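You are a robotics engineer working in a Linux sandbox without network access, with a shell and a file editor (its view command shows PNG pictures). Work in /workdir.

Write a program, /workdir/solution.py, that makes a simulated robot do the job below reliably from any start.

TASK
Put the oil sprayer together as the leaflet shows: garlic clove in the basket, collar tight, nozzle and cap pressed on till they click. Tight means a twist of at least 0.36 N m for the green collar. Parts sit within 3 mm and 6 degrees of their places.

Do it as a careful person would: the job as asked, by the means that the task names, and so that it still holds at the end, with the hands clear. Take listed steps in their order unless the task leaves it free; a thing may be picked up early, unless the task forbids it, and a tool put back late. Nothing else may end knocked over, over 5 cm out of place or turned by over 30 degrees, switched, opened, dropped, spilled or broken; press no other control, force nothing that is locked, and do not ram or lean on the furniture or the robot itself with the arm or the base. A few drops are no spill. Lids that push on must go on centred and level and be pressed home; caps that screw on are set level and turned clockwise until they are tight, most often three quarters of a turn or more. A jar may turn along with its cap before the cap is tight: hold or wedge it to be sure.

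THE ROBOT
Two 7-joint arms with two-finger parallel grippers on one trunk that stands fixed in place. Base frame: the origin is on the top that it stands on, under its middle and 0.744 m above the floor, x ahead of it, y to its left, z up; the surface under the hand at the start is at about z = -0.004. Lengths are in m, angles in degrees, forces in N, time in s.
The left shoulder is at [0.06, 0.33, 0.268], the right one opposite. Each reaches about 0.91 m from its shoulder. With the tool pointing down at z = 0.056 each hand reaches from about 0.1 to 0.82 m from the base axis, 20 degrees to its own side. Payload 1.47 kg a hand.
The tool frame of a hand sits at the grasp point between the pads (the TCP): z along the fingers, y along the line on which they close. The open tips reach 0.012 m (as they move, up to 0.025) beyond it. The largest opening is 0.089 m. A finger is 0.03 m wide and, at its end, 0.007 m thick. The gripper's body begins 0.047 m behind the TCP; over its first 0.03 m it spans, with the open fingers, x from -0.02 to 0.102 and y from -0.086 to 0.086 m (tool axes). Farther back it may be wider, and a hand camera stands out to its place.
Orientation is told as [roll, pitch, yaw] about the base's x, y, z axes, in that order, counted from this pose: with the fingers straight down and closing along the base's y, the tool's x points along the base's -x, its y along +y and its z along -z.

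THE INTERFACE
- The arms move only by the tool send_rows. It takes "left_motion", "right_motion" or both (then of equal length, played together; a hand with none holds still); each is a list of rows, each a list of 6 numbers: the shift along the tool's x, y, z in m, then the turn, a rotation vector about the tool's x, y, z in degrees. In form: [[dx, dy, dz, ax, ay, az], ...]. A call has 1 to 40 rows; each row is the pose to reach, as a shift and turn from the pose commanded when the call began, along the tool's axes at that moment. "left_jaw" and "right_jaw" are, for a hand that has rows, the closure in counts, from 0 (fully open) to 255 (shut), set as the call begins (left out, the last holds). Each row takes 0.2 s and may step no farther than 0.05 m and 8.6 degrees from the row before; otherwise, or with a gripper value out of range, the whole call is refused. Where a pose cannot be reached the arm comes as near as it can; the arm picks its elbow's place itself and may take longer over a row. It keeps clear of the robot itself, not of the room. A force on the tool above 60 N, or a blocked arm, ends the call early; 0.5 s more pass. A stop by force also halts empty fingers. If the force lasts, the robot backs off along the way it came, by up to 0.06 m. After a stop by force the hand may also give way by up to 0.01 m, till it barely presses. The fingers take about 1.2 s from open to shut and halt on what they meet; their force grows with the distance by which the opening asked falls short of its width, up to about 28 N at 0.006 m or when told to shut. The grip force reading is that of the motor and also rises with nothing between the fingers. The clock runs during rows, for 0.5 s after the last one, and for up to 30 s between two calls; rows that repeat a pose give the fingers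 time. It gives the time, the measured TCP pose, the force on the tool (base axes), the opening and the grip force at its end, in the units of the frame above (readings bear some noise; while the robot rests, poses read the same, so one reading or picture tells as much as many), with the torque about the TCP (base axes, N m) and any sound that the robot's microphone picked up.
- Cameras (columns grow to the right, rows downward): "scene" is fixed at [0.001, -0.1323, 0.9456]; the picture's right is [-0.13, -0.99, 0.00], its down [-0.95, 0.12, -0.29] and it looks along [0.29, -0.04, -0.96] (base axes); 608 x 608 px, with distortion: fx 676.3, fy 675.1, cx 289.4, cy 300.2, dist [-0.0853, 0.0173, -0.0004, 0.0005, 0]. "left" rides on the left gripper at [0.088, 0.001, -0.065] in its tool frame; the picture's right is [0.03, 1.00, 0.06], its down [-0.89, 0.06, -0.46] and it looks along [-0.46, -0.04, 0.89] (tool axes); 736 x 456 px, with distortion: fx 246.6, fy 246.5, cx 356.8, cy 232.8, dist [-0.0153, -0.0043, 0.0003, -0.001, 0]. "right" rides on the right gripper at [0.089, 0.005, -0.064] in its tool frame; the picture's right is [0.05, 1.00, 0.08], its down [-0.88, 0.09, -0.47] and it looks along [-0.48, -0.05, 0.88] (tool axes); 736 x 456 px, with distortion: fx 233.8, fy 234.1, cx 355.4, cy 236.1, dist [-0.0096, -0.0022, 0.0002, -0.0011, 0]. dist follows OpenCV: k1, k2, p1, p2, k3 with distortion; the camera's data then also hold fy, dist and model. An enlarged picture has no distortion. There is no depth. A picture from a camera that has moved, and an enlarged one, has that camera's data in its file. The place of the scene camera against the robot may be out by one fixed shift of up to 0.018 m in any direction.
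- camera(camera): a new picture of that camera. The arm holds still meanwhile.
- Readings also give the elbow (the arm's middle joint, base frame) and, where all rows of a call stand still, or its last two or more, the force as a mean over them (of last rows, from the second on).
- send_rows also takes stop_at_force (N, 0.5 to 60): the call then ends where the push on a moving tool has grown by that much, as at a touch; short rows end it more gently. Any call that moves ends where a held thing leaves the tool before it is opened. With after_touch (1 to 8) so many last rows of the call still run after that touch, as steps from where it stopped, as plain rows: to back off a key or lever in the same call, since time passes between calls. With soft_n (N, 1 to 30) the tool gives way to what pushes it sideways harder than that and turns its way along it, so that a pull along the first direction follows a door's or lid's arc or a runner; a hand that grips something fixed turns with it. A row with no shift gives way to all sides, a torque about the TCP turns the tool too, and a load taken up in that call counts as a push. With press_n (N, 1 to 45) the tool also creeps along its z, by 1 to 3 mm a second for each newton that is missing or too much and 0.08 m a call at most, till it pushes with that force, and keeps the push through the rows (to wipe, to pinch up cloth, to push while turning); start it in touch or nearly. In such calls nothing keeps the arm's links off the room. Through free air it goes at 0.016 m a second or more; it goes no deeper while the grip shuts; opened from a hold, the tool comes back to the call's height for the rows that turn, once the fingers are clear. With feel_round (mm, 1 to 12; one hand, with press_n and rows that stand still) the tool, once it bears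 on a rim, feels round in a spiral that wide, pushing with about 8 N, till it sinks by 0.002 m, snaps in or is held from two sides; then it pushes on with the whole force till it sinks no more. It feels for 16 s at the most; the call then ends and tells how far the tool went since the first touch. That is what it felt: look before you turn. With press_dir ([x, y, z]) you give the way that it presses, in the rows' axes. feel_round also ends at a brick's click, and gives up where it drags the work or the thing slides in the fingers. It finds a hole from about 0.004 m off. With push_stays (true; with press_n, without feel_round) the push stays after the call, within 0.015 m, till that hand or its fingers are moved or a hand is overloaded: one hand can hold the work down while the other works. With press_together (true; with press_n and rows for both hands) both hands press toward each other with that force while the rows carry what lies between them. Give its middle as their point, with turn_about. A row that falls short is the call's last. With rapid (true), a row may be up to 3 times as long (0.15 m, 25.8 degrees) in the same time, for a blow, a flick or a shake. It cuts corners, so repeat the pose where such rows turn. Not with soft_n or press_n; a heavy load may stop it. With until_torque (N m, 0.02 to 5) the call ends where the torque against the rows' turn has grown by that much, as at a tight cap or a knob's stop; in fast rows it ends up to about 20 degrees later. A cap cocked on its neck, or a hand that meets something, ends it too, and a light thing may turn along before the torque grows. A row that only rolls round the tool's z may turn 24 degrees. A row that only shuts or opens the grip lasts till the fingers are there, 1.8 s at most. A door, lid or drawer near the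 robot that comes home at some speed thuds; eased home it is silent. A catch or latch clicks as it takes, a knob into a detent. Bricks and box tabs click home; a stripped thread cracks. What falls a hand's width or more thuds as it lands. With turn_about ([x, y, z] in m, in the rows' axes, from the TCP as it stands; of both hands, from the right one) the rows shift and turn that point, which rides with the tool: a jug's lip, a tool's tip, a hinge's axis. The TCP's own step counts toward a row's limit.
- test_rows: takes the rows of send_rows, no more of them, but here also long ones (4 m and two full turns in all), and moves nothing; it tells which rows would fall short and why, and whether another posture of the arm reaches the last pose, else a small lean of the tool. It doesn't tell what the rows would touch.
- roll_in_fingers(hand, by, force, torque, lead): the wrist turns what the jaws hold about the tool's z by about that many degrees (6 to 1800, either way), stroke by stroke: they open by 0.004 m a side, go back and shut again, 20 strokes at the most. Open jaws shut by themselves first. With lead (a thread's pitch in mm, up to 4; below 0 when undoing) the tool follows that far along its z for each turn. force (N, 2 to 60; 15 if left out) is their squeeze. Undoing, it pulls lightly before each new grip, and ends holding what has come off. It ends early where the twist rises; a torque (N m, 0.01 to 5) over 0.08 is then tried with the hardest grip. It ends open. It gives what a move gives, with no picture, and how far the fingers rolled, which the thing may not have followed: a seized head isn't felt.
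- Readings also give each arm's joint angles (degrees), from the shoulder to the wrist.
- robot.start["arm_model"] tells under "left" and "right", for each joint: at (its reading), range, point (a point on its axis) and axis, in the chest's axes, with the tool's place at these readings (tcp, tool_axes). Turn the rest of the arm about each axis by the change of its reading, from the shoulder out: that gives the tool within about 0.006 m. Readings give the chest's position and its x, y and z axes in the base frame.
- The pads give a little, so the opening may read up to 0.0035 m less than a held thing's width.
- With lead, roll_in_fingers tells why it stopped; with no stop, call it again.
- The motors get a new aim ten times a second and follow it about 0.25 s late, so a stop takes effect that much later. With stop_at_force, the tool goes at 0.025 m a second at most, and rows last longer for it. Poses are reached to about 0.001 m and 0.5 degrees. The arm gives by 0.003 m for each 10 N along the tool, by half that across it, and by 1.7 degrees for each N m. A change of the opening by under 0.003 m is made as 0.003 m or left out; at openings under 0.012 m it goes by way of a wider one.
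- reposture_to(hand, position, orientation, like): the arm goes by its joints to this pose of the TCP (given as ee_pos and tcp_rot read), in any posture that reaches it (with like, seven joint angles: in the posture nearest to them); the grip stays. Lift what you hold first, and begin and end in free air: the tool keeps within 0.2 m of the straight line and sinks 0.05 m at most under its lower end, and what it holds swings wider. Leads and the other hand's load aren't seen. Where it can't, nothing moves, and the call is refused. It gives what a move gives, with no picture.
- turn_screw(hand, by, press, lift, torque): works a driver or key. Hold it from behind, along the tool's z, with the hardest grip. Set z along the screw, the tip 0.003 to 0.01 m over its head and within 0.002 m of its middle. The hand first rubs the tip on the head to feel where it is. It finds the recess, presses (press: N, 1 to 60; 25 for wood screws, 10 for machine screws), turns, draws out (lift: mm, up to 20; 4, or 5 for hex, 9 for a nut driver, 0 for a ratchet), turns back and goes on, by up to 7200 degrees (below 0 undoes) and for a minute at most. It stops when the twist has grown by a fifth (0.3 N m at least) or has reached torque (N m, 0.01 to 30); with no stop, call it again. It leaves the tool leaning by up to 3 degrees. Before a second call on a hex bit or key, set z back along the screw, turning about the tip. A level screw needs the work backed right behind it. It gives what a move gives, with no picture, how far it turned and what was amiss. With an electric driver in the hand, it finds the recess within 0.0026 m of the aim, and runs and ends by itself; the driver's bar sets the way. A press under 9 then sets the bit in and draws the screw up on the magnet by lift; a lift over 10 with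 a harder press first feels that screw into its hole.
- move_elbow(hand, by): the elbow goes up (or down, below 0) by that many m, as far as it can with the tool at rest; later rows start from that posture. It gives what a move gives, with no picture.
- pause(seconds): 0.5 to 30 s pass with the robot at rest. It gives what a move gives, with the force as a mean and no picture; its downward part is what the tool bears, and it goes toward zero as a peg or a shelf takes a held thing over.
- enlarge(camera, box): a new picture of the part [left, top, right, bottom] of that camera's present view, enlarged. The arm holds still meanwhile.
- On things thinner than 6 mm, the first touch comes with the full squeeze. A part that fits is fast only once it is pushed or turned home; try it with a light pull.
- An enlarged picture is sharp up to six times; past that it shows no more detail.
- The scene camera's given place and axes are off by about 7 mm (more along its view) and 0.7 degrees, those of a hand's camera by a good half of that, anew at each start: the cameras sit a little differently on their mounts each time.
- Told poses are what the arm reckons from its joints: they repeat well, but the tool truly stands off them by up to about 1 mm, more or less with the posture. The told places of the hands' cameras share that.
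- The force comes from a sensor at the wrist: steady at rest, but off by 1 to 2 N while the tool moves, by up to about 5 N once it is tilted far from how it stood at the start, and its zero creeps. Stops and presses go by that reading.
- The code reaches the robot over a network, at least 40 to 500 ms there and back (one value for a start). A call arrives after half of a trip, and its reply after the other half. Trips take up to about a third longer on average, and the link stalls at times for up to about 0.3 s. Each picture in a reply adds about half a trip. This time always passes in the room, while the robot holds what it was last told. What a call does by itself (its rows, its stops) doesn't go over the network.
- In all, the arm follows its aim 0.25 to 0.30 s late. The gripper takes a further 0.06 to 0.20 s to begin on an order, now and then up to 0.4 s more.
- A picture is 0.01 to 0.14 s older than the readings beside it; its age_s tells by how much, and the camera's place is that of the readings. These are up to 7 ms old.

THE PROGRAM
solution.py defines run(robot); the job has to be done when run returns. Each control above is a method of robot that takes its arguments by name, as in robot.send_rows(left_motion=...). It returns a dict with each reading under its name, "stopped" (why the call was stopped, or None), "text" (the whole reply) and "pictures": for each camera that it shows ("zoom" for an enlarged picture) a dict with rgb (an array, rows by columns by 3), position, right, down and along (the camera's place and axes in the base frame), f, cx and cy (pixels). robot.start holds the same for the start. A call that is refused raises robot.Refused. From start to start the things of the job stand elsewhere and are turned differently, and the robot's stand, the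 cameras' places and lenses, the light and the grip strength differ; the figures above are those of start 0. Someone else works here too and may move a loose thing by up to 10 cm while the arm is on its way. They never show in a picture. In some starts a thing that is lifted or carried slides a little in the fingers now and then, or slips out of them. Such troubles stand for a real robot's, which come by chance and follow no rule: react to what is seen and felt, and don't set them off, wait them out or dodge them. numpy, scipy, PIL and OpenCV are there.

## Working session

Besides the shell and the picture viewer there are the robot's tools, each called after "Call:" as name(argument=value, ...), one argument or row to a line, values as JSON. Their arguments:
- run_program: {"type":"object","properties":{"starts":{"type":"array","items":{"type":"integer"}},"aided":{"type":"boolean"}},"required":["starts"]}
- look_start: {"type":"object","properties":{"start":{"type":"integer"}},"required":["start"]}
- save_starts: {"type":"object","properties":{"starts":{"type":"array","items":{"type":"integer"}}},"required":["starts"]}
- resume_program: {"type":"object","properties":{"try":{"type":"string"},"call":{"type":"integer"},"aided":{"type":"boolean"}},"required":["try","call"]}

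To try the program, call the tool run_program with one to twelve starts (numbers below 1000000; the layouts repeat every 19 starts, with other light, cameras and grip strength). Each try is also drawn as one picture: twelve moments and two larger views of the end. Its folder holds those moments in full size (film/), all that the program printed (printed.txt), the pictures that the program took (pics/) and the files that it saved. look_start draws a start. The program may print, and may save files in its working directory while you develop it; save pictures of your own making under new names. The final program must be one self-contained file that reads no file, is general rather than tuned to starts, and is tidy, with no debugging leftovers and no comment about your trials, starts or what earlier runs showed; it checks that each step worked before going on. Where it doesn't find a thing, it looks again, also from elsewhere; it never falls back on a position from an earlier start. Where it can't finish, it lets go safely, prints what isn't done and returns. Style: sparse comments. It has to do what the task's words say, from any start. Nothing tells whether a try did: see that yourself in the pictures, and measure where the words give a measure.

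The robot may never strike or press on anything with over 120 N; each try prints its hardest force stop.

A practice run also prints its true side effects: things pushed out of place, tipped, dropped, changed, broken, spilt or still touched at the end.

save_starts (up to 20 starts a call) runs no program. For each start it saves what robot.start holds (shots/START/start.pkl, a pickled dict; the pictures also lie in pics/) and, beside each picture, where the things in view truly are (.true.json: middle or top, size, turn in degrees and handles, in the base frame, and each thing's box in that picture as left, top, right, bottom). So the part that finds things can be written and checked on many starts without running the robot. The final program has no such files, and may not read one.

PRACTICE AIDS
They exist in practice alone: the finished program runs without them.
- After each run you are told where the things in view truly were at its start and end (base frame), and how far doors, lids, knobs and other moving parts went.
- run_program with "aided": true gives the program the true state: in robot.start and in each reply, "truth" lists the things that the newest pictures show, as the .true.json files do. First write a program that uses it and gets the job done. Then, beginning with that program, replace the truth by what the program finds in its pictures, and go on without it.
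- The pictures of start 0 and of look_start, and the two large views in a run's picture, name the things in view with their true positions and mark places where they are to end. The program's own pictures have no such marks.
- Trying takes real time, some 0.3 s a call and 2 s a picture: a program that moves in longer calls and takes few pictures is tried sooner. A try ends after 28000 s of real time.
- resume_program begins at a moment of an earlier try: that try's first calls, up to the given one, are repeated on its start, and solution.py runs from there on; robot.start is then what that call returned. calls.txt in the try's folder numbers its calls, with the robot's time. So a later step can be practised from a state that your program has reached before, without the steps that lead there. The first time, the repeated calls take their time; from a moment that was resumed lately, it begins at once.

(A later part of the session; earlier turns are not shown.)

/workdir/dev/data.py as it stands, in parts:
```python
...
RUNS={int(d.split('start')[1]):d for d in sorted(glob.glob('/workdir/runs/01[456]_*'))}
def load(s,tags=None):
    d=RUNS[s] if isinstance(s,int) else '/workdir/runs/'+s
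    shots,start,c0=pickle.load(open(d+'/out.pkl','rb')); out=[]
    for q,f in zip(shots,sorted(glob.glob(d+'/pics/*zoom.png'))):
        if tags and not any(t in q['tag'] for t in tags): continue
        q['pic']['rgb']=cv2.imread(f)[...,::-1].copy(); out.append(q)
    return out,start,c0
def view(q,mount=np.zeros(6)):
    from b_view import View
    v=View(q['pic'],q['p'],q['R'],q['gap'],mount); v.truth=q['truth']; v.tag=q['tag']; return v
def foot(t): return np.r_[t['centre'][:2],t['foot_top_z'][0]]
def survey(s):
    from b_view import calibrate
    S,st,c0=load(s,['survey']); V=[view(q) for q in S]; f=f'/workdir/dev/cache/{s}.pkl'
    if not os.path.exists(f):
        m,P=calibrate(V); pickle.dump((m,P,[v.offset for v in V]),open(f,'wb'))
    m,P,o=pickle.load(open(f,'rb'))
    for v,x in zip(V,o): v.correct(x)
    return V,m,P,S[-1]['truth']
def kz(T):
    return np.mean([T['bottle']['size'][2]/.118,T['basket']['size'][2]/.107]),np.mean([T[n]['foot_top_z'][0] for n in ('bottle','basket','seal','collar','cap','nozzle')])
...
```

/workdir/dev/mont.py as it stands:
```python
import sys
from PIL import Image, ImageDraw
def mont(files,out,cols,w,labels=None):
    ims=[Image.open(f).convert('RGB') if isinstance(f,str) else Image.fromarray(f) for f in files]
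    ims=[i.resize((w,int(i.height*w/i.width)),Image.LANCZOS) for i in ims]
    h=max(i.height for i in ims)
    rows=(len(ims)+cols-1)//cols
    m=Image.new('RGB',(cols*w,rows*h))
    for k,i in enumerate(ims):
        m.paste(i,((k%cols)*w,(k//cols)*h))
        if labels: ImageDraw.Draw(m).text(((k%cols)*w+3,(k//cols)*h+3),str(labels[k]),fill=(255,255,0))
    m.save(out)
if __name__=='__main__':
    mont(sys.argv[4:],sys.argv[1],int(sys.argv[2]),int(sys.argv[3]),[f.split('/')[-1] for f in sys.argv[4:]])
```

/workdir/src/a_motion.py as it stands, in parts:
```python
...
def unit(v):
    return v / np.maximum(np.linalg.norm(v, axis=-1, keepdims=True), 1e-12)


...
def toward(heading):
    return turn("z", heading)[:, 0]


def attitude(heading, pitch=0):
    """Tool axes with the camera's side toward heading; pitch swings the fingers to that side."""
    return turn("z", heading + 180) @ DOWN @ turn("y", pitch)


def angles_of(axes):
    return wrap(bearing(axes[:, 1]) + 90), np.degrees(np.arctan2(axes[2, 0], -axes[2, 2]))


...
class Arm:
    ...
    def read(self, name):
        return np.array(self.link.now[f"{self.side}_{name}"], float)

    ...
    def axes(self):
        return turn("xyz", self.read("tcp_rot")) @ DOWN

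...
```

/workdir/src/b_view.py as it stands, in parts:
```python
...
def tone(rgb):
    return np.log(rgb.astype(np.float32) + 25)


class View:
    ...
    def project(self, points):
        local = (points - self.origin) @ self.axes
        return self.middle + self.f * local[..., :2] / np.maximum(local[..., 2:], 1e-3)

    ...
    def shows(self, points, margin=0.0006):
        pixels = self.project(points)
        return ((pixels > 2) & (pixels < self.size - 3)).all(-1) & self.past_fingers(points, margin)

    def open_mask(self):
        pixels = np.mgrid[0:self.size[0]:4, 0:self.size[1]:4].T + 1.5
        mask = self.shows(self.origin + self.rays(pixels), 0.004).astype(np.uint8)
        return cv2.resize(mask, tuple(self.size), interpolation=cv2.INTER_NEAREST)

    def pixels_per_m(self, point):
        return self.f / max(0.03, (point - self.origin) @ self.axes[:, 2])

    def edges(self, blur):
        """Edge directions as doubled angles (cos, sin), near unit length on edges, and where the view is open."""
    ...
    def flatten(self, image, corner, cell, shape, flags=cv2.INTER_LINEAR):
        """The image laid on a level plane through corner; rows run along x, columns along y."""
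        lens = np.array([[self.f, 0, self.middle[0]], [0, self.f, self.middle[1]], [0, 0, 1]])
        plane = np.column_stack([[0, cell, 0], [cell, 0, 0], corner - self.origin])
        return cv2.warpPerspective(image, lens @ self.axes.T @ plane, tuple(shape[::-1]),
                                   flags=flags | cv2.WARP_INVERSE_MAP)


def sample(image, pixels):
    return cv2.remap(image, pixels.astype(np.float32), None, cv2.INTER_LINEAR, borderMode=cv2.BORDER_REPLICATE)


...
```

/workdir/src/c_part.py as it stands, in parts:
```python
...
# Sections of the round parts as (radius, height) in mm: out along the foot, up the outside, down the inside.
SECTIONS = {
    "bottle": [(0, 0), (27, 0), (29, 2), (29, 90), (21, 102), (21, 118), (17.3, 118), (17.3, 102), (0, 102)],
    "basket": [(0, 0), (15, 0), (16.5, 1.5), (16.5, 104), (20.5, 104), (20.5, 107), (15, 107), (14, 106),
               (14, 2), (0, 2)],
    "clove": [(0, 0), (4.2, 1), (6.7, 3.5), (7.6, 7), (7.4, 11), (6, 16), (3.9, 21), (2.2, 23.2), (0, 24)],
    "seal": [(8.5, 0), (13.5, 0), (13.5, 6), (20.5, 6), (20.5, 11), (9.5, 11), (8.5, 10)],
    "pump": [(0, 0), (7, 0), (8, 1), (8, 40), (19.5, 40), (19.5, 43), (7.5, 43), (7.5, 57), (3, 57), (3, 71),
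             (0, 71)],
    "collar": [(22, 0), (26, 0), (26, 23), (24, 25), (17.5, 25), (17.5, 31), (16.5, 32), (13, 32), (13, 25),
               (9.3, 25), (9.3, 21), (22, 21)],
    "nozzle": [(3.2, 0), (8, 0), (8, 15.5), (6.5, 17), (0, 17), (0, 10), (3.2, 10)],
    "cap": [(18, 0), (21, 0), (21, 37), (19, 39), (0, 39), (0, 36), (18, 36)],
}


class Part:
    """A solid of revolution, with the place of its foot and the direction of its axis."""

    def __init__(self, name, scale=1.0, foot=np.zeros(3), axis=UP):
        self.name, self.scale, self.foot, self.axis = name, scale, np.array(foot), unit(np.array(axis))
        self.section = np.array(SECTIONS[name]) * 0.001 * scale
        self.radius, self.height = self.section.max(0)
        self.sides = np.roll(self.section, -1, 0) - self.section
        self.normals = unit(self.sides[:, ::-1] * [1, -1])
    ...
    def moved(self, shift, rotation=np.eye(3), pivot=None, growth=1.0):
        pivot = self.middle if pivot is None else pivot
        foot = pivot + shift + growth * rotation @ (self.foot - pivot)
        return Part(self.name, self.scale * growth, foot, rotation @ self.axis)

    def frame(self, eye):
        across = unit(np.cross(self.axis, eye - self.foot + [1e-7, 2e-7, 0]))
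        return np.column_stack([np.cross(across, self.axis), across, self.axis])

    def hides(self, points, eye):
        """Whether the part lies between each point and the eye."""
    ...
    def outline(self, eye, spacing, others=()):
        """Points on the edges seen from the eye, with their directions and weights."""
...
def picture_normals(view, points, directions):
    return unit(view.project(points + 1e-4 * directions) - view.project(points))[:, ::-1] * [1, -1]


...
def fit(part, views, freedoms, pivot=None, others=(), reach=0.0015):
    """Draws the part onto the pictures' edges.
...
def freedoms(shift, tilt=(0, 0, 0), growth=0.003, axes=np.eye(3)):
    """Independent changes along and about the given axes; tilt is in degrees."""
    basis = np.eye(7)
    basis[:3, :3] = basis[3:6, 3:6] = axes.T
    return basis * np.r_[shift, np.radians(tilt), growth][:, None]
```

View /tmp/c.png

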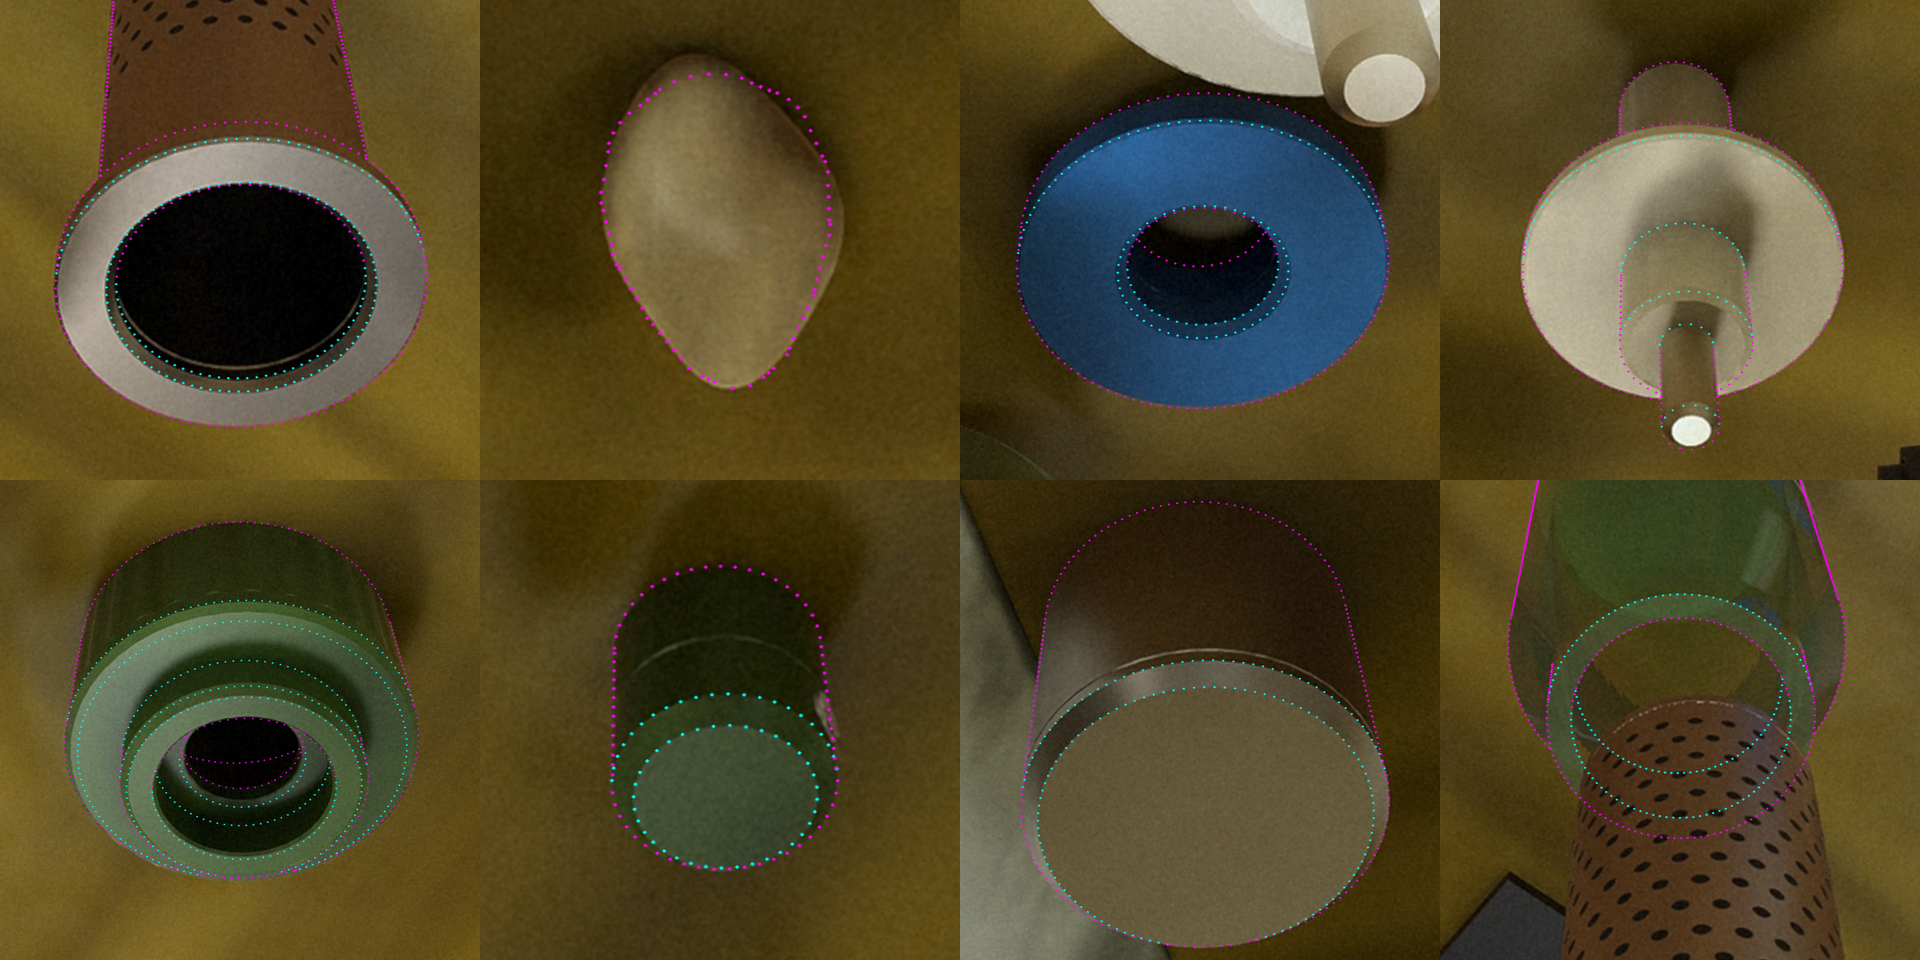

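```bash
cd /workdir && cat > /tmp/v4.py <<'E'
import sys,time; sys.path.insert(0,'/workdir/dev')
from data import *
from c_part import *
WIN=dict(bottle=(12,32,100,122),basket=(10,24,98,110),seal=(5,24,-2,14),pump=(0,22,38,74),collar=(6,29,18,35),nozzle=(2,11,-2,20),cap=(15,24,32,42))
LOW=dict(bottle=(22,32,-2,8),basket=(10,20,-2,8),pump=(2,12,-2,8),collar=(20,30,-2,8),cap=(15,25,-2,8),nozzle=(3,13,-2,8))
acc={}
for s in sorted(RUNS):
    V,m,P,T=survey(s); k,z0=kz(T)
    for q in load(s,['close','basket target'])[0]:
        n=q['tag'].split()[0]; v=view(q,m)
        if 'target' in q['tag']: n='bottle'
        if n=='clove': continue
        p=Part(n,k,foot(v.truth[n])); f,c=fit(p,[v],freedoms([.003,.003,.0005],growth=.003))
        if c<.6: continue
        t=cv2.GaussianBlur(tone(v.rgb),(0,0),1.2); gx,gy=cv2.Sobel(t,-1,1,0)/2,cv2.Sobel(t,-1,0,1)/2
        for wi,W in enumerate((WIN,LOW)):
            if n not in W: continue
            r0,r1,a,b=W[n]; Z,R=np.mgrid[b:a:-.2,r0:r1:.2]; F=f.frame(v.origin); o=[]
            for half in (0,180):
                sm=0
                for ang in np.radians(np.arange(-87,90,6)+half):
                    X=f.foot+(np.dstack([R*np.cos(ang),R*np.sin(ang),Z])*.001*f.scale)@F.T; d=F@[-np.sin(ang),np.cos(ang),0]
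                    u=v.project(X); N=unit(v.project(X+1e-4*d)-u); A,B=sample(gx,u),sample(gy,u)
                    e=np.linalg.norm(A*N[...,1:]-B*N[...,:1],axis=2)-2*np.linalg.norm(A*N[...,:1]+B*N[...,1:],axis=2); e=np.maximum(e,0)
                    sm=sm+e/(e+.15)
                o.append(sm)
            acc[n,wi]=acc.get((n,wi),0)+np.dstack([o[0],o[1]*(wi==0),o[1]*(wi==0)])
pickle.dump(acc,open('/tmp/acc.pkl','wb'))
out=np.zeros((1150,1900,3),np.uint8); x=y=0
for (n,wi),A in sorted(acc.items(),key=lambda kv:(kv[0][1],-kv[1].shape[0])):
    r0,r1,a,b=(WIN,LOW)[wi][n]; im=cv2.resize((255*(A/A.max())**1.5).astype(np.uint8),None,fx=4,fy=4,interpolation=cv2.INTER_CUBIC)
    px=lambda r,z:(int((r-r0)*20+2),int((b-z)*20+2))
    for r in range(r0,r1):
        for z in range(a,b): cv2.circle(im,px(r,z),1 if r%5==0 and z%5==0 else 0,(255,255,0),-1)
    cv2.polylines(im,[np.array([px(*p) for p in SECTIONS[n]])],True,(0,255,0),1); cv2.putText(im,n,(3,12),0,.45,(255,255,255))
    if x+im.shape[1]>1900: x=0 if y else 450; y+=450 if y==0 else 330
    out[y:y+im.shape[0],x:x+im.shape[1]]=im; x+=im.shape[1]+8
cv2.imwrite('/tmp/c.png',out[:1030,:,::-1])
E
time python /tmp/v4.py
```

```text
real	0m21.604s
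user	0m21.082s
sys	0m0.227s
```

View /tmp/c.png

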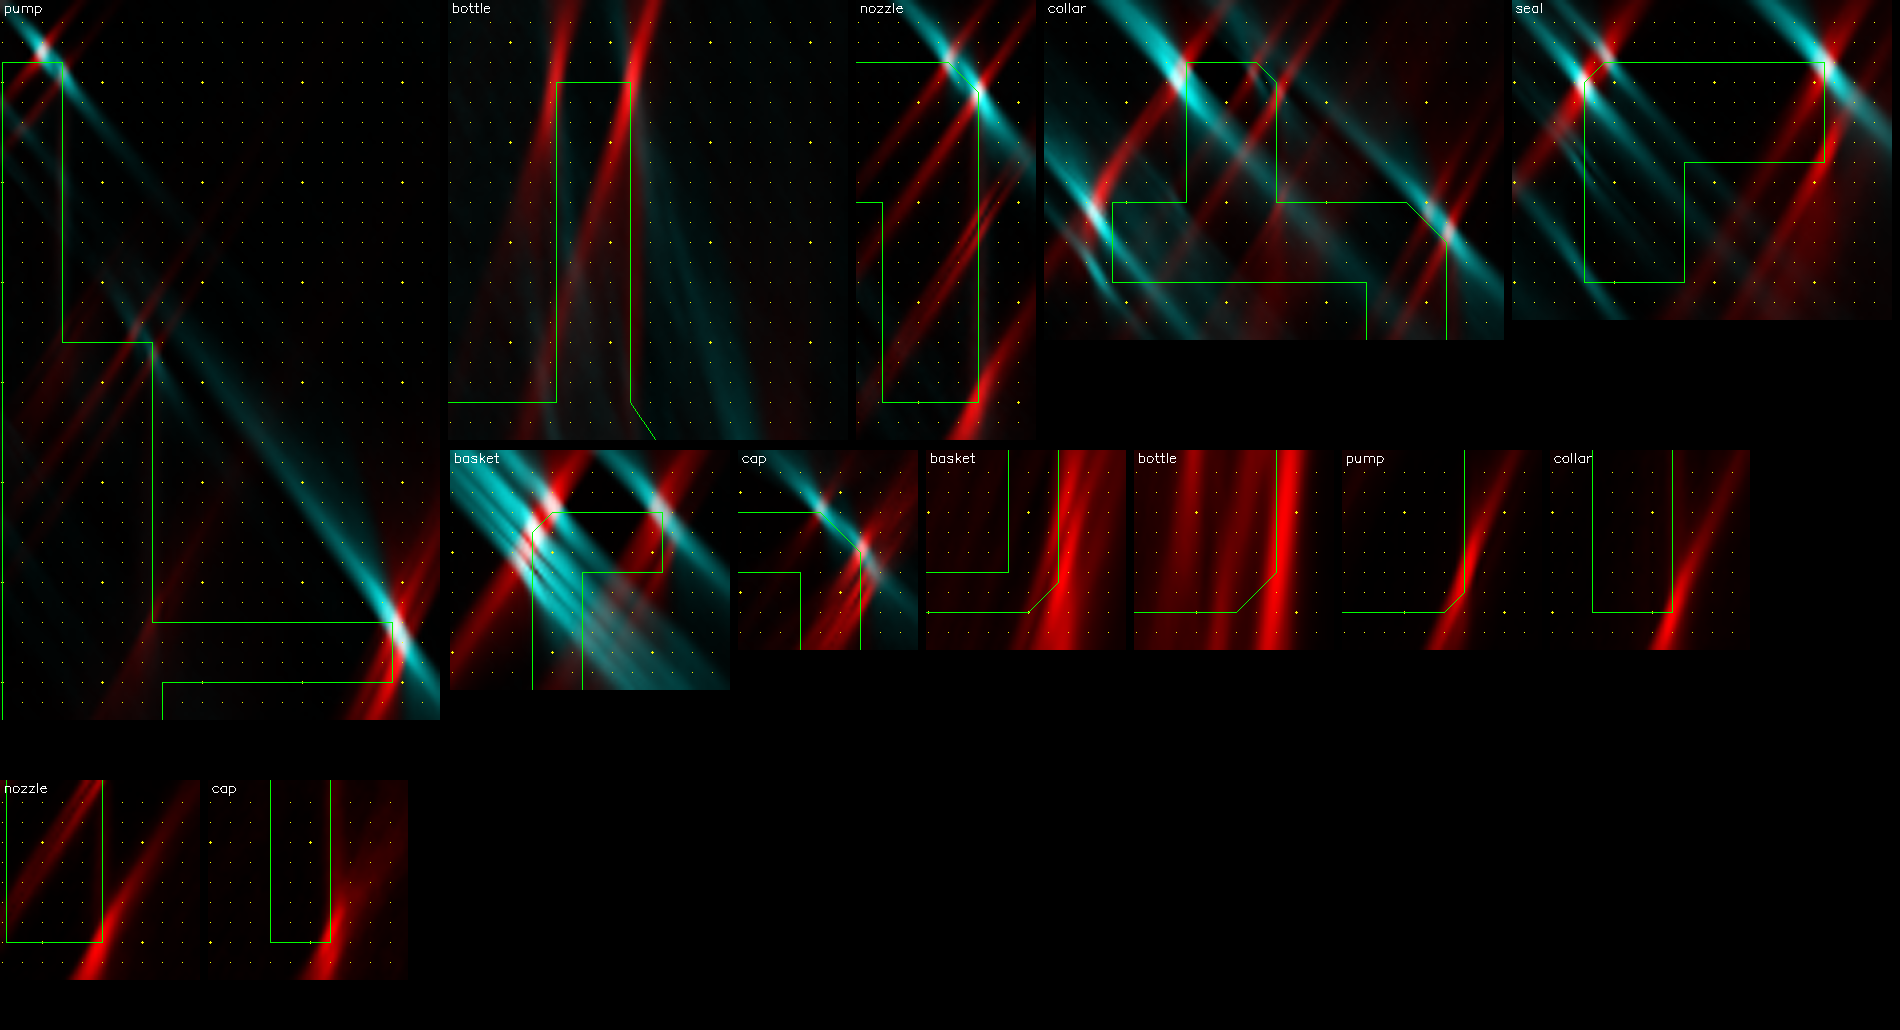

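```bash
cd /workdir && python - <<'E'
s=open('src/c_part.py').read()
a=s.index('SECTIONS = {'); b=s.index('class Part')
s=s[:a]+'''SECTIONS = {
    "bottle": [(0, 0), (29, 0), (29, 90), (21, 102), (21, 118), (17.1, 118), (17.1, 4), (0, 4)],
    "basket": [(0, 0), (15.5, 0), (16.5, 1), (16.5, 104), (20.1, 104), (20.1, 107), (15.1, 107), (14, 106),
               (14, 2), (0, 2)],
    "clove": [(0, 0), (3.4, 1), (6.3, 4.5), (7.7, 8.5), (7.6, 12), (6.2, 17), (3.9, 22), (2.2, 24), (0, 24.6)],
    "seal": [(8.4, 0), (13.5, 0), (13.5, 6), (20.5, 6), (20.5, 11), (9.6, 11), (8.4, 9.8)],
    "pump": [(0, 0), (7, 0), (8, 1), (8, 40), (19.5, 40), (19.5, 42), (7.5, 42), (7.5, 56.2), (6.7, 57), (3, 57),
             (3, 70), (2, 71), (0, 71)],
    "collar": [(22, 0), (26, 0), (26, 24), (25, 25), (17.5, 25), (17.5, 31), (16.5, 32), (12.8, 32), (12.8, 25),
               (8.5, 25), (8.5, 21), (22, 21)],
    "nozzle": [(3.2, 0), (8, 0), (8, 15.5), (6.5, 17), (0, 17), (0, 10), (3.2, 10)],
    "cap": [(18, 0), (21, 0), (21, 37), (19, 39), (0, 39), (0, 36), (18, 36)],
}


'''+s[b:]
open('src/c_part.py','w').write(s)
E
cat > /tmp/v5.py <<'E'
import sys,time; sys.path.insert(0,'/workdir/dev')
from data import *
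from c_part import *
N='bottle basket seal pump collar nozzle cap'.split()
E={}
for s in sorted(RUNS):
    V,m,P,T=survey(s); k,z0=kz(T)
    F=[fit(Part(n,k,foot(T[n])),V,freedoms([.003,.003,.003],growth=.001))[0] for n in N]
    dz=[f.foot[2]-z0 for f in F]; 
    h=np.array([.09,.104,.009,.042,.022,.012,.033])*k; A=np.c_[h*0+1,h]; w=np.array([.5,1,1,1,1,.5,.5])*(np.abs(dz)<.004)
    a,b=np.linalg.lstsq(A*w[:,None],dz*w,rcond=None)[0]; zs=np.median(P[np.abs(P[:,2]-z0)<.006,2])-z0
    E.setdefault('dz',[]).append(np.r_[np.array(dz)-np.mean(dz),zs-np.mean(dz),a,b/10]*1000)
    k*=1+b; o={}
    for q in load(s,['close','held','target','hover'])[0]:
        n,kind=q['tag'].split(); v=view(q,m)
        if kind=='target': n=N[N.index(n)-1] if n!='clove' else 'basket'
        if n=='clove' or v.truth[n]['tilt']>1: continue
        if q['tag']=='cap target': n='collar'
        if q['tag']=='nozzle target': n='pump'
        p=Part(n,k,foot(v.truth[n])); oth=[Part(x,k,foot(v.truth[x])) for x in N if x!=n and x!='bottle']
        if not v.shows(p.top[None])[0] and kind!='held': continue
        if kind=='held': f,c=fit(p,[v],freedoms([.003,.003,.002],[0,0,0],.003,q['R']),q['p'],oth)
        else: f,c=fit(p.moved(UP*(a+b*(p.foot[2]-z0))),[v],freedoms([.003,.003,.0007],growth=.003),None,oth)
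        e=(f.middle-p.middle)@attitude(angles_of(q['R'])[0])*1000
        o.setdefault(kind,[]).append(e); E.setdefault((kind,n),[]).append(np.r_[e,c])
    print('%2d'%s,'m',(m[:3]*1000).round(1),'a %.1f b %.1f%%'%(a*1e3,b*100),*['%s %s'%(kk,np.mean(x,0).round(1)) for kk,x in o.items()])
for kk,x in sorted(E.items(),key=str): print(kk,len(x),np.mean(x,0).round(2),np.std(x,0).round(2),np.min(x,0)[-1].round(2))
E
time python /tmp/v5.py
```

```text
 1 m [-1.2  2.  -1.9] a 1.6 b -0.5% hover [ 0.1 -0.4 -1.4] close [ 0.1 -0.1 -1.1] held [-0.7 -0.2  0.1] target [ 0.3 -0.3 -1.1]
 2 m [-4.8 -2.5 -5.2] a 0.3 b 0.4% hover [-0.2 -0.5  0. ] close [-0.4 -0.3  0.1] held [-0.7 -0.2  0.5] target [ 0.3 -0.6 -0.1]
 3 m [-0.3  3.2 14.2] a 1.0 b 0.6% hover [-0.8  1.1 -0.2] close [-0.5  0.9 -0.3]
 4 m [ 2.2 -3.2  9.6] a 0.2 b 0.1% hover [-0.2 -0.5 -0.1] close [-0.2 -0.3 -0. ] held [-0.5 -0.4  0. ] target [ 0.2 -0.4 -0.3]
 5 m [-5.1 -0.2  0.6] a -0.6 b 0.6% hover [-0.5 -0.5  1.2] close [-0.2 -0.2  1.4]
 6 m [-1.2 -3.7 -2.9] a 0.2 b 0.0% hover [-0.1 -0.   0.4] close [-0.2  0.   0.5] held [-1.6  0.1  0.3] target [-0.2 -0.1  0.1]
 7 m [-1.6 -2.   7.9] a -1.7 b 1.5% hover [ 1.2 -1.   2.6] close [ 0.2 -1.1  2.9] target [0.8 0.5 2.9]
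 8 m [ 1.1  3.7 -2.8] a -0.6 b 0.5% hover [-0.4 -0.3  1. ] close [-0.4 -0.3  1.2] held [-1.4 -0.8  0.9] target [-0.4 -0.5  0.7]
 9 m [-4.  -0.5 -4.4] a 0.1 b 0.5% hover [-0.3 -0.5  0.5] close [-0.5 -0.4  0.6] held [-1.5 -0.1  1.2] target [ 0.1 -0.3  0.2]
10 m [-3.   1.8  1.5] a -0.2 b 0.5% hover [ 0.  -0.2  0.9] close [-0.2 -0.2  0.9] held [-0.7 -0.3  0.8] target [ 0.2 -0.5  0.5]
11 m [-3.1 -2.4  2.4] a 0.1 b 0.7% hover [ 0.  -0.1  0.6] close [-0.4 -0.1  0.9] held [-1.6 -0.2  1.5] target [ 0.6 -0.2  0.4]
12 m [-0.9 -0.3 12.2] a -0.5 b 1.0% hover [ 0.  -0.1  1.4] close [-0.2 -0.3  1.6] held [-1.3 -0.1  1.5] target [-0.1 -0.2  1. ]
13 m [-2.1  1.   5.2] a 0.2 b 0.4% hover [-0.2  0.4  0.3] close [-0.5  0.4  0.6] held [-1.   0.1  0.7] target [ 0.  -0.2  0. ]
14 m [-3.6 -4.7  2.2] a 0.4 b 0.4% hover [-0.2 -0.   0.1] close [-0.5 -0.1  0.1] held [-1.5 -0.1  0.3] target [-0.3 -0.2 -0.3]
15 m [-0.9 -2.8  2.6] a 0.1 b 0.4% hover [0.2 0.  0.4] close [-0.6  0.   0.5] held [-0.7 -0.   1.1] target [ 0.1 -0.1  0.1]
16 m [-3.  -2.4  7.6] a -0.2 b 0.8% hover [-0.  -0.4  0.8] close [-0.7 -0.1  1. ] target [-0.6  0.5  1.1]
17 m [-1.   0.1  1.8] a 0.5 b 0.3% hover [ 0.1 -0.6 -0.1] close [ 0.1 -0.5  0. ] held [-0.9 -0.2  0.1] target [ 0.6 -0.5 -0.5]
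18 m [-1.  -1.  11.2] a 0.7 b 0.5% hover [-0.  -0.2 -0.1] close [-0.2 -0.1  0.1] held [-1.3 -0.2  0.9] target [ 0.3 -0.3 -0.2]
19 m [ 2.3 -0.8 -6.6] a -0.4 b 0.1% hover [ 0.3 -0.2  1. ] close [ 0.1 -0.4  1.1] held [-1.3  0.1  0.7] target [ 0.1 -0.4  0.8]
22 m [-1.5 -1.8 -3.1] a 0.5 b 0.3% hover [ 0.6  0.4 -0.1] close [ 0.2  0.4 -0. ] held [-0.4 -0.1  0.8] target [ 0.9 -0.3 -0.4]
dz 20 [ 0.29  0.35  0.17  0.66 -0.26 -0.32 -0.89 -0.04  0.1   0.45] [0.3  0.38 0.39 0.85 0.3  0.31 0.26 0.37 0.66 0.38] -0.48
('close', 'basket') 20 [0.05 0.02 0.54 0.84] [0.29 0.55 0.91 0.02] 0.8
('close', 'cap') 8 [-0.21 -0.13  0.46  0.78] [0.57 0.36 0.47 0.01] 0.77
('close', 'collar') 14 [-0.44 -0.22  0.74  0.78] [0.41 0.46 0.62 0.02] 0.76
('close', 'nozzle') 8 [ 0.04 -0.05  0.21  0.81] [0.13 0.31 0.39 0.03] 0.78
('close', 'pump') 15 [-0.26 -0.18  0.25  0.8 ] [0.34 0.4  0.62 0.01] 0.78
('close', 'seal') 18 [-0.55 -0.23  0.68  0.84] [0.47 0.42 0.77 0.01] 0.82
('held', 'basket') 16 [-0.63 -0.22  0.68  0.82] [0.5  0.24 0.85 0.02] 0.77
('held', 'cap') 7 [-0.53 -0.42  0.16  0.83] [0.65 0.22 0.25 0.02] 0.79
('held', 'collar') 14 [-0.9  -0.21  0.45  0.81] [0.52 0.32 0.45 0.01] 0.78
('held', 'nozzle') 8 [-1.38 -0.18  0.79  0.85] [0.46 0.35 0.45 0.01] 0.84
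('held', 'pump') 15 [-1.52 -0.1   1.04  0.8 ] [0.52 0.42 0.56 0.04] 0.72
('held', 'seal') 12 [-1.32 -0.08  0.9   0.84] [0.7  0.38 0.57 0.01] 0.82
('hover', 'basket') 20 [ 0.14 -0.    0.47  0.81] [0.41 0.57 0.85 0.03] 0.7
('hover', 'cap') 9 [-0.03 -0.18  0.51  0.74] [0.67 0.31 0.52 0.03] 0.7
('hover', 'collar') 15 [-0.1  -0.32  0.65  0.76] [0.42 0.49 0.66 0.04] 0.68
('hover', 'nozzle') 8 [ 0.17 -0.12 -0.07  0.8 ] [0.29 0.41 0.39 0.04] 0.72
('hover', 'pump') 15 [ 0.09 -0.21 -0.07  0.78] [0.37 0.51 0.58 0.02] 0.75
('hover', 'seal') 18 [-0.25 -0.28  0.52  0.77] [0.71 0.48 0.76 0.02] 0.71
('target', 'basket') 32 [ 0.14 -0.28  0.23  0.78] [0.47 0.42 0.77 0.04] 0.71
('target', 'bottle') 18 [-0.01 -0.26  0.8   0.78] [0.56 0.37 0.89 0.02] 0.74
('target', 'collar') 5 [-0.21 -0.62  0.51  0.8 ] [0.56 0.45 0.43 0.01] 0.78
('target', 'pump') 22 [ 0.43 -0.25 -0.46  0.83] [0.56 0.4  0.37 0.02] 0.8
('target', 'seal') 15 [ 0.38 -0.29 -0.2   0.85] [0.49 0.44 0.32 0.01] 0.82
real	0m48.400s
user	0m47.949s
sys	0m0.250s
```

```bash
cd /workdir && cat >> src/c_part.py <<'E'


def match(part, views, shifts, others=(), cell=0.002):
    """How well the part's outline follows the pictures' edges after each of the shifts."""
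    agreement, length, whole = np.zeros(len(shifts)), np.zeros(len(shifts)), 1e-9
    extent = np.linalg.norm(shifts, axis=1).max() + part.radius + part.height / 2
    for view in views:
        zoom = view.pixels_per_m(part.middle)
        if (np.abs(view.project(part.middle) - view.size / 2) > view.size / 2 + zoom * extent / 2).any():
            continue
        points, directions, weights = part.outline(view.origin, (2 * part.radius + part.height) / 14, others)
        if len(points) < 5:
            continue
        nx, ny = picture_normals(view, points, directions).T
        x, y, z = (np.float32((points - view.origin) @ axis)[:, None] + np.float32(shifts @ axis)
                   for axis in view.axes.T)
        scale = view.f / np.maximum(z, 0.01)
        blur = float(2 ** np.clip(np.round(np.log2(0.4 * cell * zoom)), 0, 2) * 1.2)
        field = cv2.remap(view.edges(blur), x * scale + float(view.middle[0]), y * scale + float(view.middle[1]),
                          cv2.INTER_LINEAR)
        agreement += (weights * (nx * nx - ny * ny)) @ field[..., 0] + (weights * 2 * nx * ny) @ field[..., 1]
        length += weights @ field[..., 2]
        whole = max(whole, weights.sum())
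    return agreement / (length + whole * min(1.0, 0.15 * len(views)))


def grid(reach, cell, axes=np.eye(3)[:2]):
    steps = np.arange(-round(reach / cell), round(reach / cell)) * cell
    return (steps[:, None, None] * axes[0] + steps[:, None] * axes[1]).reshape(-1, 3)
E
cat > /tmp/v6.py <<'E'
import sys,time; sys.path.insert(0,'/workdir/dev')
from data import *
from c_part import *
cv2.setNumThreads(1)
out={}
for s in sorted(RUNS)[int(sys.argv[1])::2]:
    V,m,P,T=survey(s); k,z0=kz(T); t0=time.time(); o=''
    G=grid(.032,.002)
    for n in SECTIONS:
        C=[]
        for x in np.arange(.16,.56,.064):
            for y in np.arange(-.7,.15,.064):
                c=np.array([x,y,z0])
                ps=[Part(n,k,c+UP*.007*k-toward(h)*.0123*k,toward(h)) for h in range(0,360,45)] if n=='clove' else [Part(n,k,c)]
                S=np.array([match(p,V,G) for p in ps]); b=S.max(0).reshape(32,32)
                for i in np.flatnonzero((b==ndimage.maximum_filter(b,13))&(b>.1)): C.append((b.flat[i],ps[S[:,i].argmax()].moved(G[i])))
        C.sort(key=lambda c:-c[0]); d=[np.linalg.norm((c[1].middle-T[n]['centre'])[:2]) for c in C]
        good=[c[0] for c,x in zip(C,d) if x<.004]; bad=[c for c,x in zip(C,d) if x>.012][0]
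        near=min(T,key=lambda q:np.linalg.norm((bad[1].middle-T[q]['centre'])[:2])); dd=np.linalg.norm((bad[1].middle-T[near]['centre'])[:2])
        o+=' %s %.2f/%.2f %-6s'%(n[:3],good[0] if good else 0,bad[0],near.split()[-1][:6] if dd<.04 else '-')
        out[s,n]=C[:12]
    print('%2d'%s,o,'%.1f'%(time.time()-t0),flush=True)
pickle.dump(out,open('/tmp/cand%s.pkl'%sys.argv[1],'wb'))
E
export OMP_NUM_THREADS=1 OPENBLAS_NUM_THREADS=1; python /tmp/v6.py 0 & python /tmp/v6.py 1; wait
```

```text
 1  bot 0.50/0.19 collar bas 0.51/0.14 seal   clo 0.30/0.36 nozzle sea 0.49/0.22 collar pum 0.34/0.21 cap    col 0.44/0.21 head   noz 0.46/0.32 seal   cap 0.45/0.32 collar 10.3
 2  bot 0.41/0.19 head   bas 0.42/0.14 head   clo 0.32/0.32 washer sea 0.58/0.22 collar pum 0.42/0.20 cap    col 0.47/0.22 head   noz 0.43/0.28 seal   cap 0.51/0.32 pump   11.1
 3  bot 0.39/0.19 collar bas 0.51/0.13 bottle clo 0.30/0.31 nozzle sea 0.53/0.22 collar pum 0.29/0.19 cap    col 0.45/0.22 head   noz 0.45/0.28 seal   cap 0.45/0.28 collar 10.2
 4  bot 0.38/0.13 collar bas 0.38/0.14 -      clo 0.32/0.30 nozzle sea 0.59/0.20 collar pum 0.36/0.19 cap    col 0.47/0.17 cap    noz 0.43/0.32 nut    cap 0.44/0.29 collar 10.0
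 5  bot 0.40/0.19 grip   bas 0.47/0.12 bottle clo 0.39/0.33 seal   sea 0.57/0.23 head   pum 0.47/0.18 cap    col 0.46/0.24 head   noz 0.39/0.40 nut    cap 0.43/0.31 collar 10.5
 6  bot 0.46/0.16 collar bas 0.48/0.13 -      clo 0.32/0.34 nozzle sea 0.55/0.21 collar pum 0.44/0.18 cap    col 0.47/0.19 cap    noz 0.45/0.41 nut    cap 0.47/0.31 collar 10.6
 7  bot 0.39/0.20 head   bas 0.41/0.17 stand  clo 0.40/0.34 seal   sea 0.53/0.22 head   pum 0.37/0.16 cap    col 0.48/0.20 head   noz 0.41/0.32 nut    cap 0.39/0.28 collar 10.4
 8  bot 0.44/0.24 head   bas 0.37/0.17 stand  clo 0.33/0.31 seal   sea 0.61/0.23 head   pum 0.39/0.16 cap    col 0.47/0.26 head   noz 0.49/0.33 nut    cap 0.41/0.30 collar 10.6
 9  bot 0.49/0.17 head   bas 0.35/0.13 -      clo 0.27/0.31 washer sea 0.57/0.21 collar pum 0.43/0.15 cap    col 0.45/0.21 head   noz 0.32/0.31 nut    cap 0.34/0.30 collar 10.7
10  bot 0.39/0.18 head   bas 0.39/0.17 -      clo 0.33/0.32 seal   sea 0.59/0.22 collar pum 0.34/0.17 cap    col 0.50/0.21 head   noz 0.43/0.29 nut    cap 0.45/0.32 pump   10.1
11  bot 0.49/0.20 head   bas 0.45/0.13 -      clo 0.41/0.34 seal   sea 0.63/0.25 collar pum 0.33/0.17 cap    col 0.42/0.24 head   noz 0.42/0.36 nut    cap 0.47/0.32 collar 10.4
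12  bot 0.39/0.17 grip   bas 0.49/0.14 bottle clo 0.33/0.33 nut    sea 0.60/0.21 head   pum 0.45/0.18 cap    col 0.49/0.22 head   noz 0.42/0.39 nut    cap 0.48/0.32 collar 10.4
13  bot 0.44/0.21 collar bas 0.45/0.13 bottle clo 0.40/0.32 seal   sea 0.56/0.23 head   pum 0.46/0.24 cap    col 0.50/0.27 head   noz 0.45/0.35 nut    cap 0.46/0.30 pump   10.4
14  bot 0.41/0.24 head   bas 0.47/0.14 head   clo 0.35/0.31 washer sea 0.44/0.21 collar pum 0.38/0.18 cap    col 0.52/0.27 head   noz 0.52/0.35 nut    cap 0.57/0.33 collar 10.4
15  bot 0.39/0.17 stand  bas 0.46/0.14 -      clo 0.35/0.31 seal   sea 0.54/0.20 nut    pum 0.19/0.17 cap    col 0.43/0.21 head   noz 0.37/0.28 nut    cap 0.45/0.29 collar 10.5
16  bot 0.40/0.20 grip   bas 0.50/0.13 -      clo 0.38/0.32 seal   sea 0.63/0.23 collar pum 0.40/0.20 cap    col 0.45/0.22 head   noz 0.41/0.35 nut    cap 0.45/0.31 collar 10.5
17  bot 0.50/0.22 head   bas 0.51/0.14 -      clo 0.34/0.31 seal   sea 0.61/0.24 collar pum 0.32/0.20 cap    col 0.47/0.27 head   noz 0.44/0.39 nut    cap 0.49/0.34 collar 10.2
18  bot 0.45/0.19 grip   bas 0.40/0.16 stand  clo 0.43/0.32 seal   sea 0.53/0.21 collar pum 0.36/0.20 cap    col 0.45/0.26 head   noz 0.41/0.35 nut    cap 0.47/0.30 collar 9.8
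22  bot 0.40/0.18 collar bas 0.44/0.13 cap    clo 0.34/0.30 washer sea 0.64/0.21 collar pum 0.45/0.21 cap    col 0.50/0.20 head   noz 0.45/0.37 nut    cap 0.49/0.29 collar 10.1
19  bot 0.37/0.16 head   bas 0.46/0.12 -      clo 0.43/0.31 seal   sea 0.59/0.20 collar pum 0.37/0.15 cap    col 0.45/0.17 head   noz 0.41/0.34 nut    cap 0.42/0.29 collar 10.4
```

```bash
cd /workdir && cat >> src/c_part.py <<'E'


def colour(part, views):
    """The part's middling colour as red over green, blue over green and lightness, all in log steps."""
    skin, tones = part.skin(part.radius / 4), [np.zeros((1, 3))]
    for view in views:
        seen = skin[view.shows(skin) & ~part.hides(skin, view.origin)]
        if len(seen):
            tones.append(tone(sample(view.rgb, view.project(seen)[None])[0]))
    return np.median(np.vstack(tones) @ [[1, 0, 1 / 3], [-1, -1, 1 / 3], [0, 1, 1 / 3]], 0)
E
cat > /tmp/v7.py <<'E'
import sys,time; sys.path.insert(0,'/workdir/dev')
from data import *
from c_part import *
C={**pickle.load(open('/tmp/cand0.pkl','rb')),**pickle.load(open('/tmp/cand1.pkl','rb'))}
E={}
for s in sorted(RUNS):
    V,m,P,T=survey(s); k,z0=kz(T)
    A=np.vstack([tone(v.rgb[::8,::8]).reshape(-1,3) for v in V])@[[1, 0, 1 / 3], [-1, -1, 1 / 3], [0, 1, 1 / 3]]
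    w=np.median(A[A[:,2]>np.percentile(A[:,2],70)],0); E.setdefault(('white',''),[]).append(np.r_[w,0,0])
    for n in SECTIONS:
        seen=set()
        for sc,p in C[s,n][:8 if n in('clove','nozzle') else 3]:
            near=min(T,key=lambda q:np.linalg.norm((p.middle-T[q]['centre'])[:2])); dd=np.linalg.norm((p.middle-T[near]['centre'])[:2])
            near=near.split()[-1] if dd<.04 else '-'
            if near in seen: continue
            seen.add(near)
            f,c=fit(p,V,freedoms([.002,.002,.001],[0,0,20*(n=='clove')]),p.middle)
            E.setdefault((n,near),[]).append(np.r_[colour(f,V)-w,match(f,V,np.zeros((1,3))),c])
np.set_printoptions(precision=2)
for kk,x in sorted(E.items(),key=str):
    if len(x)>2: print('%-20s'%' '.join(kk),len(x),np.min(x,0),np.max(x,0))
E
export OMP_NUM_THREADS=1 OPENBLAS_NUM_THREADS=1; time python /tmp/v7.py
```

```text
basket -             10 [-0.   -0.12 -0.7   0.11  0.31] [ 0.6   0.03 -0.11  0.16  0.43]
basket basket        20 [ 0.07 -0.34 -1.08  0.45  0.69] [ 0.26  0.02 -0.77  0.6   0.81]
basket bottle        6 [-0.12 -0.43 -0.9   0.12  0.33] [-0.03 -0.26 -0.83  0.15  0.41]
basket head          3 [ 0.16 -1.04 -0.39  0.09  0.29] [ 0.27 -0.73 -0.35  0.13  0.37]
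basket stand         3 [ 0.42 -0.24 -0.99  0.13  0.52] [ 0.58  0.17 -0.54  0.19  0.57]
bottle bottle        20 [-0.04 -0.4  -0.93  0.45  0.65] [ 0.08 -0.21 -0.6   0.61  0.74]
bottle collar        9 [-0.03 -0.49 -0.89  0.12  0.23] [ 0.21 -0.03 -0.64  0.21  0.4 ]
bottle grip          10 [ 0.4  -0.15 -0.77  0.16  0.34] [ 0.61  0.13 -0.55  0.2   0.46]
bottle head          11 [ 0.15 -0.85 -0.63  0.13  0.31] [ 0.27 -0.22 -0.34  0.25  0.45]
cap cap              20 [ 0.04 -0.31 -0.99  0.37  0.62] [ 0.28 -0.04 -0.48  0.57  0.73]
cap collar           20 [-0.27 -0.54 -1.1   0.28  0.48] [-0.14 -0.22 -0.65  0.35  0.57]
cap pump             9 [ 0.11 -0.38 -0.89  0.3   0.42] [ 0.28 -0.03 -0.54  0.38  0.57]
cap seal             3 [-0.24  0.29 -0.66  0.26  0.37] [-0.1   0.34 -0.56  0.29  0.41]
clove -              17 [-0.06 -0.41 -1.21  0.22  0.28] [0.58 0.1  0.06 0.32 0.67]
clove clove          20 [ 0.03 -0.27 -0.55  0.29  0.53] [ 0.12 -0.1  -0.11  0.58  0.76]
clove head           7 [ 0.24 -0.85 -1.06  0.22  0.51] [ 0.32 -0.37 -0.73  0.26  0.59]
clove holder         6 [ 0.11 -0.32 -0.64  0.22  0.36] [ 0.21 -0.14 -0.44  0.28  0.5 ]
clove nozzle         20 [-0.14 -0.5  -1.08  0.27  0.49] [-0.   -0.16 -0.6   0.36  0.64]
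clove nut            19 [-0.02 -0.04 -1.17  0.21  0.53] [ 0.09  0.09 -0.89  0.34  0.66]
clove seal           20 [-0.5   0.31 -1.02  0.25  0.41] [-0.25  0.53 -0.51  0.35  0.57]
clove washer         20 [-0.04 -0.7  -0.77  0.24  0.44] [ 0.26 -0.26 -0.12  0.36  0.62]
collar cap           7 [ 0.09 -0.33 -0.93  0.18  0.25] [ 0.23 -0.01 -0.52  0.21  0.3 ]
collar collar        20 [-0.19 -0.51 -1.16  0.46  0.7 ] [-0.09 -0.27 -0.77  0.53  0.79]
collar grip          3 [ 0.58  0.09 -0.68  0.19  0.31] [ 0.7   0.16 -0.59  0.2   0.37]
collar head          17 [ 0.16 -1.1  -0.79  0.18  0.36] [ 0.31 -0.31 -0.19  0.33  0.52]
nozzle -             14 [-0.03 -0.1  -1.12  0.16  0.36] [0.57 0.17 0.06 0.26 0.74]
nozzle clove         20 [ 0.05 -0.3  -0.66  0.21  0.45] [ 0.14 -0.1  -0.29  0.37  0.58]
nozzle head          12 [ 0.22 -0.85 -1.08  0.15  0.45] [ 0.35 -0.28 -0.3   0.25  0.59]
nozzle holder        5 [ 0.11 -0.31 -0.63  0.17  0.3 ] [ 0.2  -0.07 -0.43  0.2   0.37]
nozzle nozzle        20 [-0.08 -0.5  -1.16  0.35  0.67] [ 0.05 -0.17 -0.74  0.57  0.81]
nozzle nut           20 [-0.05 -0.08 -1.37  0.28  0.52] [ 0.09  0.09 -1.01  0.44  0.73]
nozzle seal          20 [-0.51  0.31 -0.85  0.36  0.55] [-0.27  0.53 -0.47  0.46  0.61]
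nozzle stand         3 [ 0.4  -0.22 -0.94  0.14  0.22] [ 0.68  0.17 -0.62  0.21  0.45]
nozzle washer        18 [-0.03 -0.76 -0.74  0.2   0.44] [ 0.26 -0.26 -0.13  0.3   0.59]
pump -               7 [ 0.01 -0.07 -1.07  0.11  0.29] [ 0.45  0.08 -0.28  0.14  0.4 ]
pump cap             20 [-0.05 -0.1  -0.46  0.18  0.4 ] [0.05 0.1  0.12 0.32 0.48]
pump pump            20 [-0.03 -0.09 -0.24  0.42  0.71] [ 0.04  0.05 -0.01  0.5   0.8 ]
pump spindle         4 [ 0.12 -0.37 -0.63  0.12  0.35] [ 0.17 -0.25 -0.41  0.16  0.43]
seal collar          20 [-0.31 -0.53 -1.08  0.2   0.42] [-0.14 -0.19 -0.69  0.24  0.56]
seal head            7 [ 0.2  -1.13 -0.87  0.16  0.34] [ 0.28 -0.39 -0.32  0.25  0.49]
seal pump            3 [ 0.03 -0.11 -0.52  0.18  0.33] [ 0.11 -0.03 -0.41  0.25  0.37]
seal seal            20 [-0.53  0.32 -0.71  0.54  0.67] [-0.3   0.54 -0.32  0.68  0.78]
white                20 [-0.01 -0.22  5.09  0.    0.  ] [ 0.17 -0.07  5.51  0.    0.  ]
real	1m38.310s
user	1m37.387s
sys	0m0.373s
```

```bash
cd /workdir && cat > src/d_scene.py <<'E'
from c_part import *

AREA = np.array([[0.08, -0.78], [0.62, 0.30]])


def raised_edges(views, table, cell=0.002):
    """Points of edges above the table: where the pictures agree when laid on a plane of that height."""
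    shape = tuple(np.round((AREA[1] - AREA[0]) / cell).astype(int))
    pictures = [np.dstack([cv2.GaussianBlur(view.rgb, (0, 0), 1.2), 255 * view.open_mask()]) for view in views]
    best, height = np.zeros(shape, np.float32), np.zeros(shape)
    for z in np.arange(0, 0.125, 0.003):
        total, count = np.zeros(shape + (6,), np.float32), np.zeros(shape, np.float32)
        for view, picture in zip(views, pictures):
            flat = view.flatten(picture, np.r_[AREA[0], table + z], cell, shape)
            tones, seen = tone(flat[..., :3]), cv2.erode(flat[..., 3], None) == 255
            slope = np.dstack([cv2.Sobel(tones, -1, *d, scale=0.35) for d in ((1, 0), (0, 1))])
            total += slope * (seen / np.sqrt(np.einsum("ijk,ijk->ij", slope, slope) + 0.2 ** 2))[..., None]
            count += seen
        agreement = cv2.blur(np.linalg.norm(total, axis=2) / (count + 1), (3, 3))
        height[agreement > best] = z
        best = np.maximum(best, agreement)
    return best, height
E
cat > /tmp/v8.py <<'E'
import sys,time; sys.path.insert(0,'/workdir/dev')
from data import *
from d_scene import *
ims=[]
for s in (3,7,9,13,15,22):
    V,m,P,T=survey(s); k,z0=kz(T); t0=time.time()
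    b,h=raised_edges(V,z0); print(time.time()-t0,[(round(t['centre'][0],2),round(t['centre'][1],2),t['yaw']) for n,t in T.items() if 'leaflet' in n])
    im=cv2.applyColorMap((h/.125*255).astype(np.uint8),cv2.COLORMAP_TURBO)[...,::-1]*np.where(b>.5,1,np.where(b>.42,.45,0))[...,None]
    im=cv2.resize(im.astype(np.uint8),None,fx=2,fy=2,interpolation=cv2.INTER_NEAREST)
    for n,t in T.items():
        u=((np.array(t['centre'][:2])-AREA[0])*1000).astype(int); cv2.putText(im,n.split()[-1][:6],(u[1]-15,u[0]),0,.45,(255,255,255))
    ims.append(im)
mont(ims,'/tmp/c.png',2,950)
E
export OMP_NUM_THREADS=1 OPENBLAS_NUM_THREADS=1; time python /tmp/v8.py
```

```text
2.874220371246338 [(0.59, 0.19, -93.0), (0.56, -0.26, -93.0), (0.54, -0.7, -93.0)]
2.630730152130127 [(0.49, 0.11, -86.0), (0.53, -0.33, -85.0), (0.54, -0.8, -84.0)]
2.5169899463653564 [(0.6, 0.06, -96.0), (0.51, -0.84, -96.0), (0.55, -0.39, -96.0)]
2.8001816272735596 [(0.52, 0.12, -92.0), (0.51, -0.34, -91.0), (0.48, -0.76, -92.0)]
2.8261985778808594 [(0.63, 0.06, -91.0), (0.6, -0.38, -94.0), (0.6, -0.84, -95.0)]
2.942106008529663 [(0.56, -0.26, -93.0), (0.54, -0.7, -93.0), (0.59, 0.19, -93.0)]
real	0m18.259s
user	0m19.275s
sys	0m1.272s
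```

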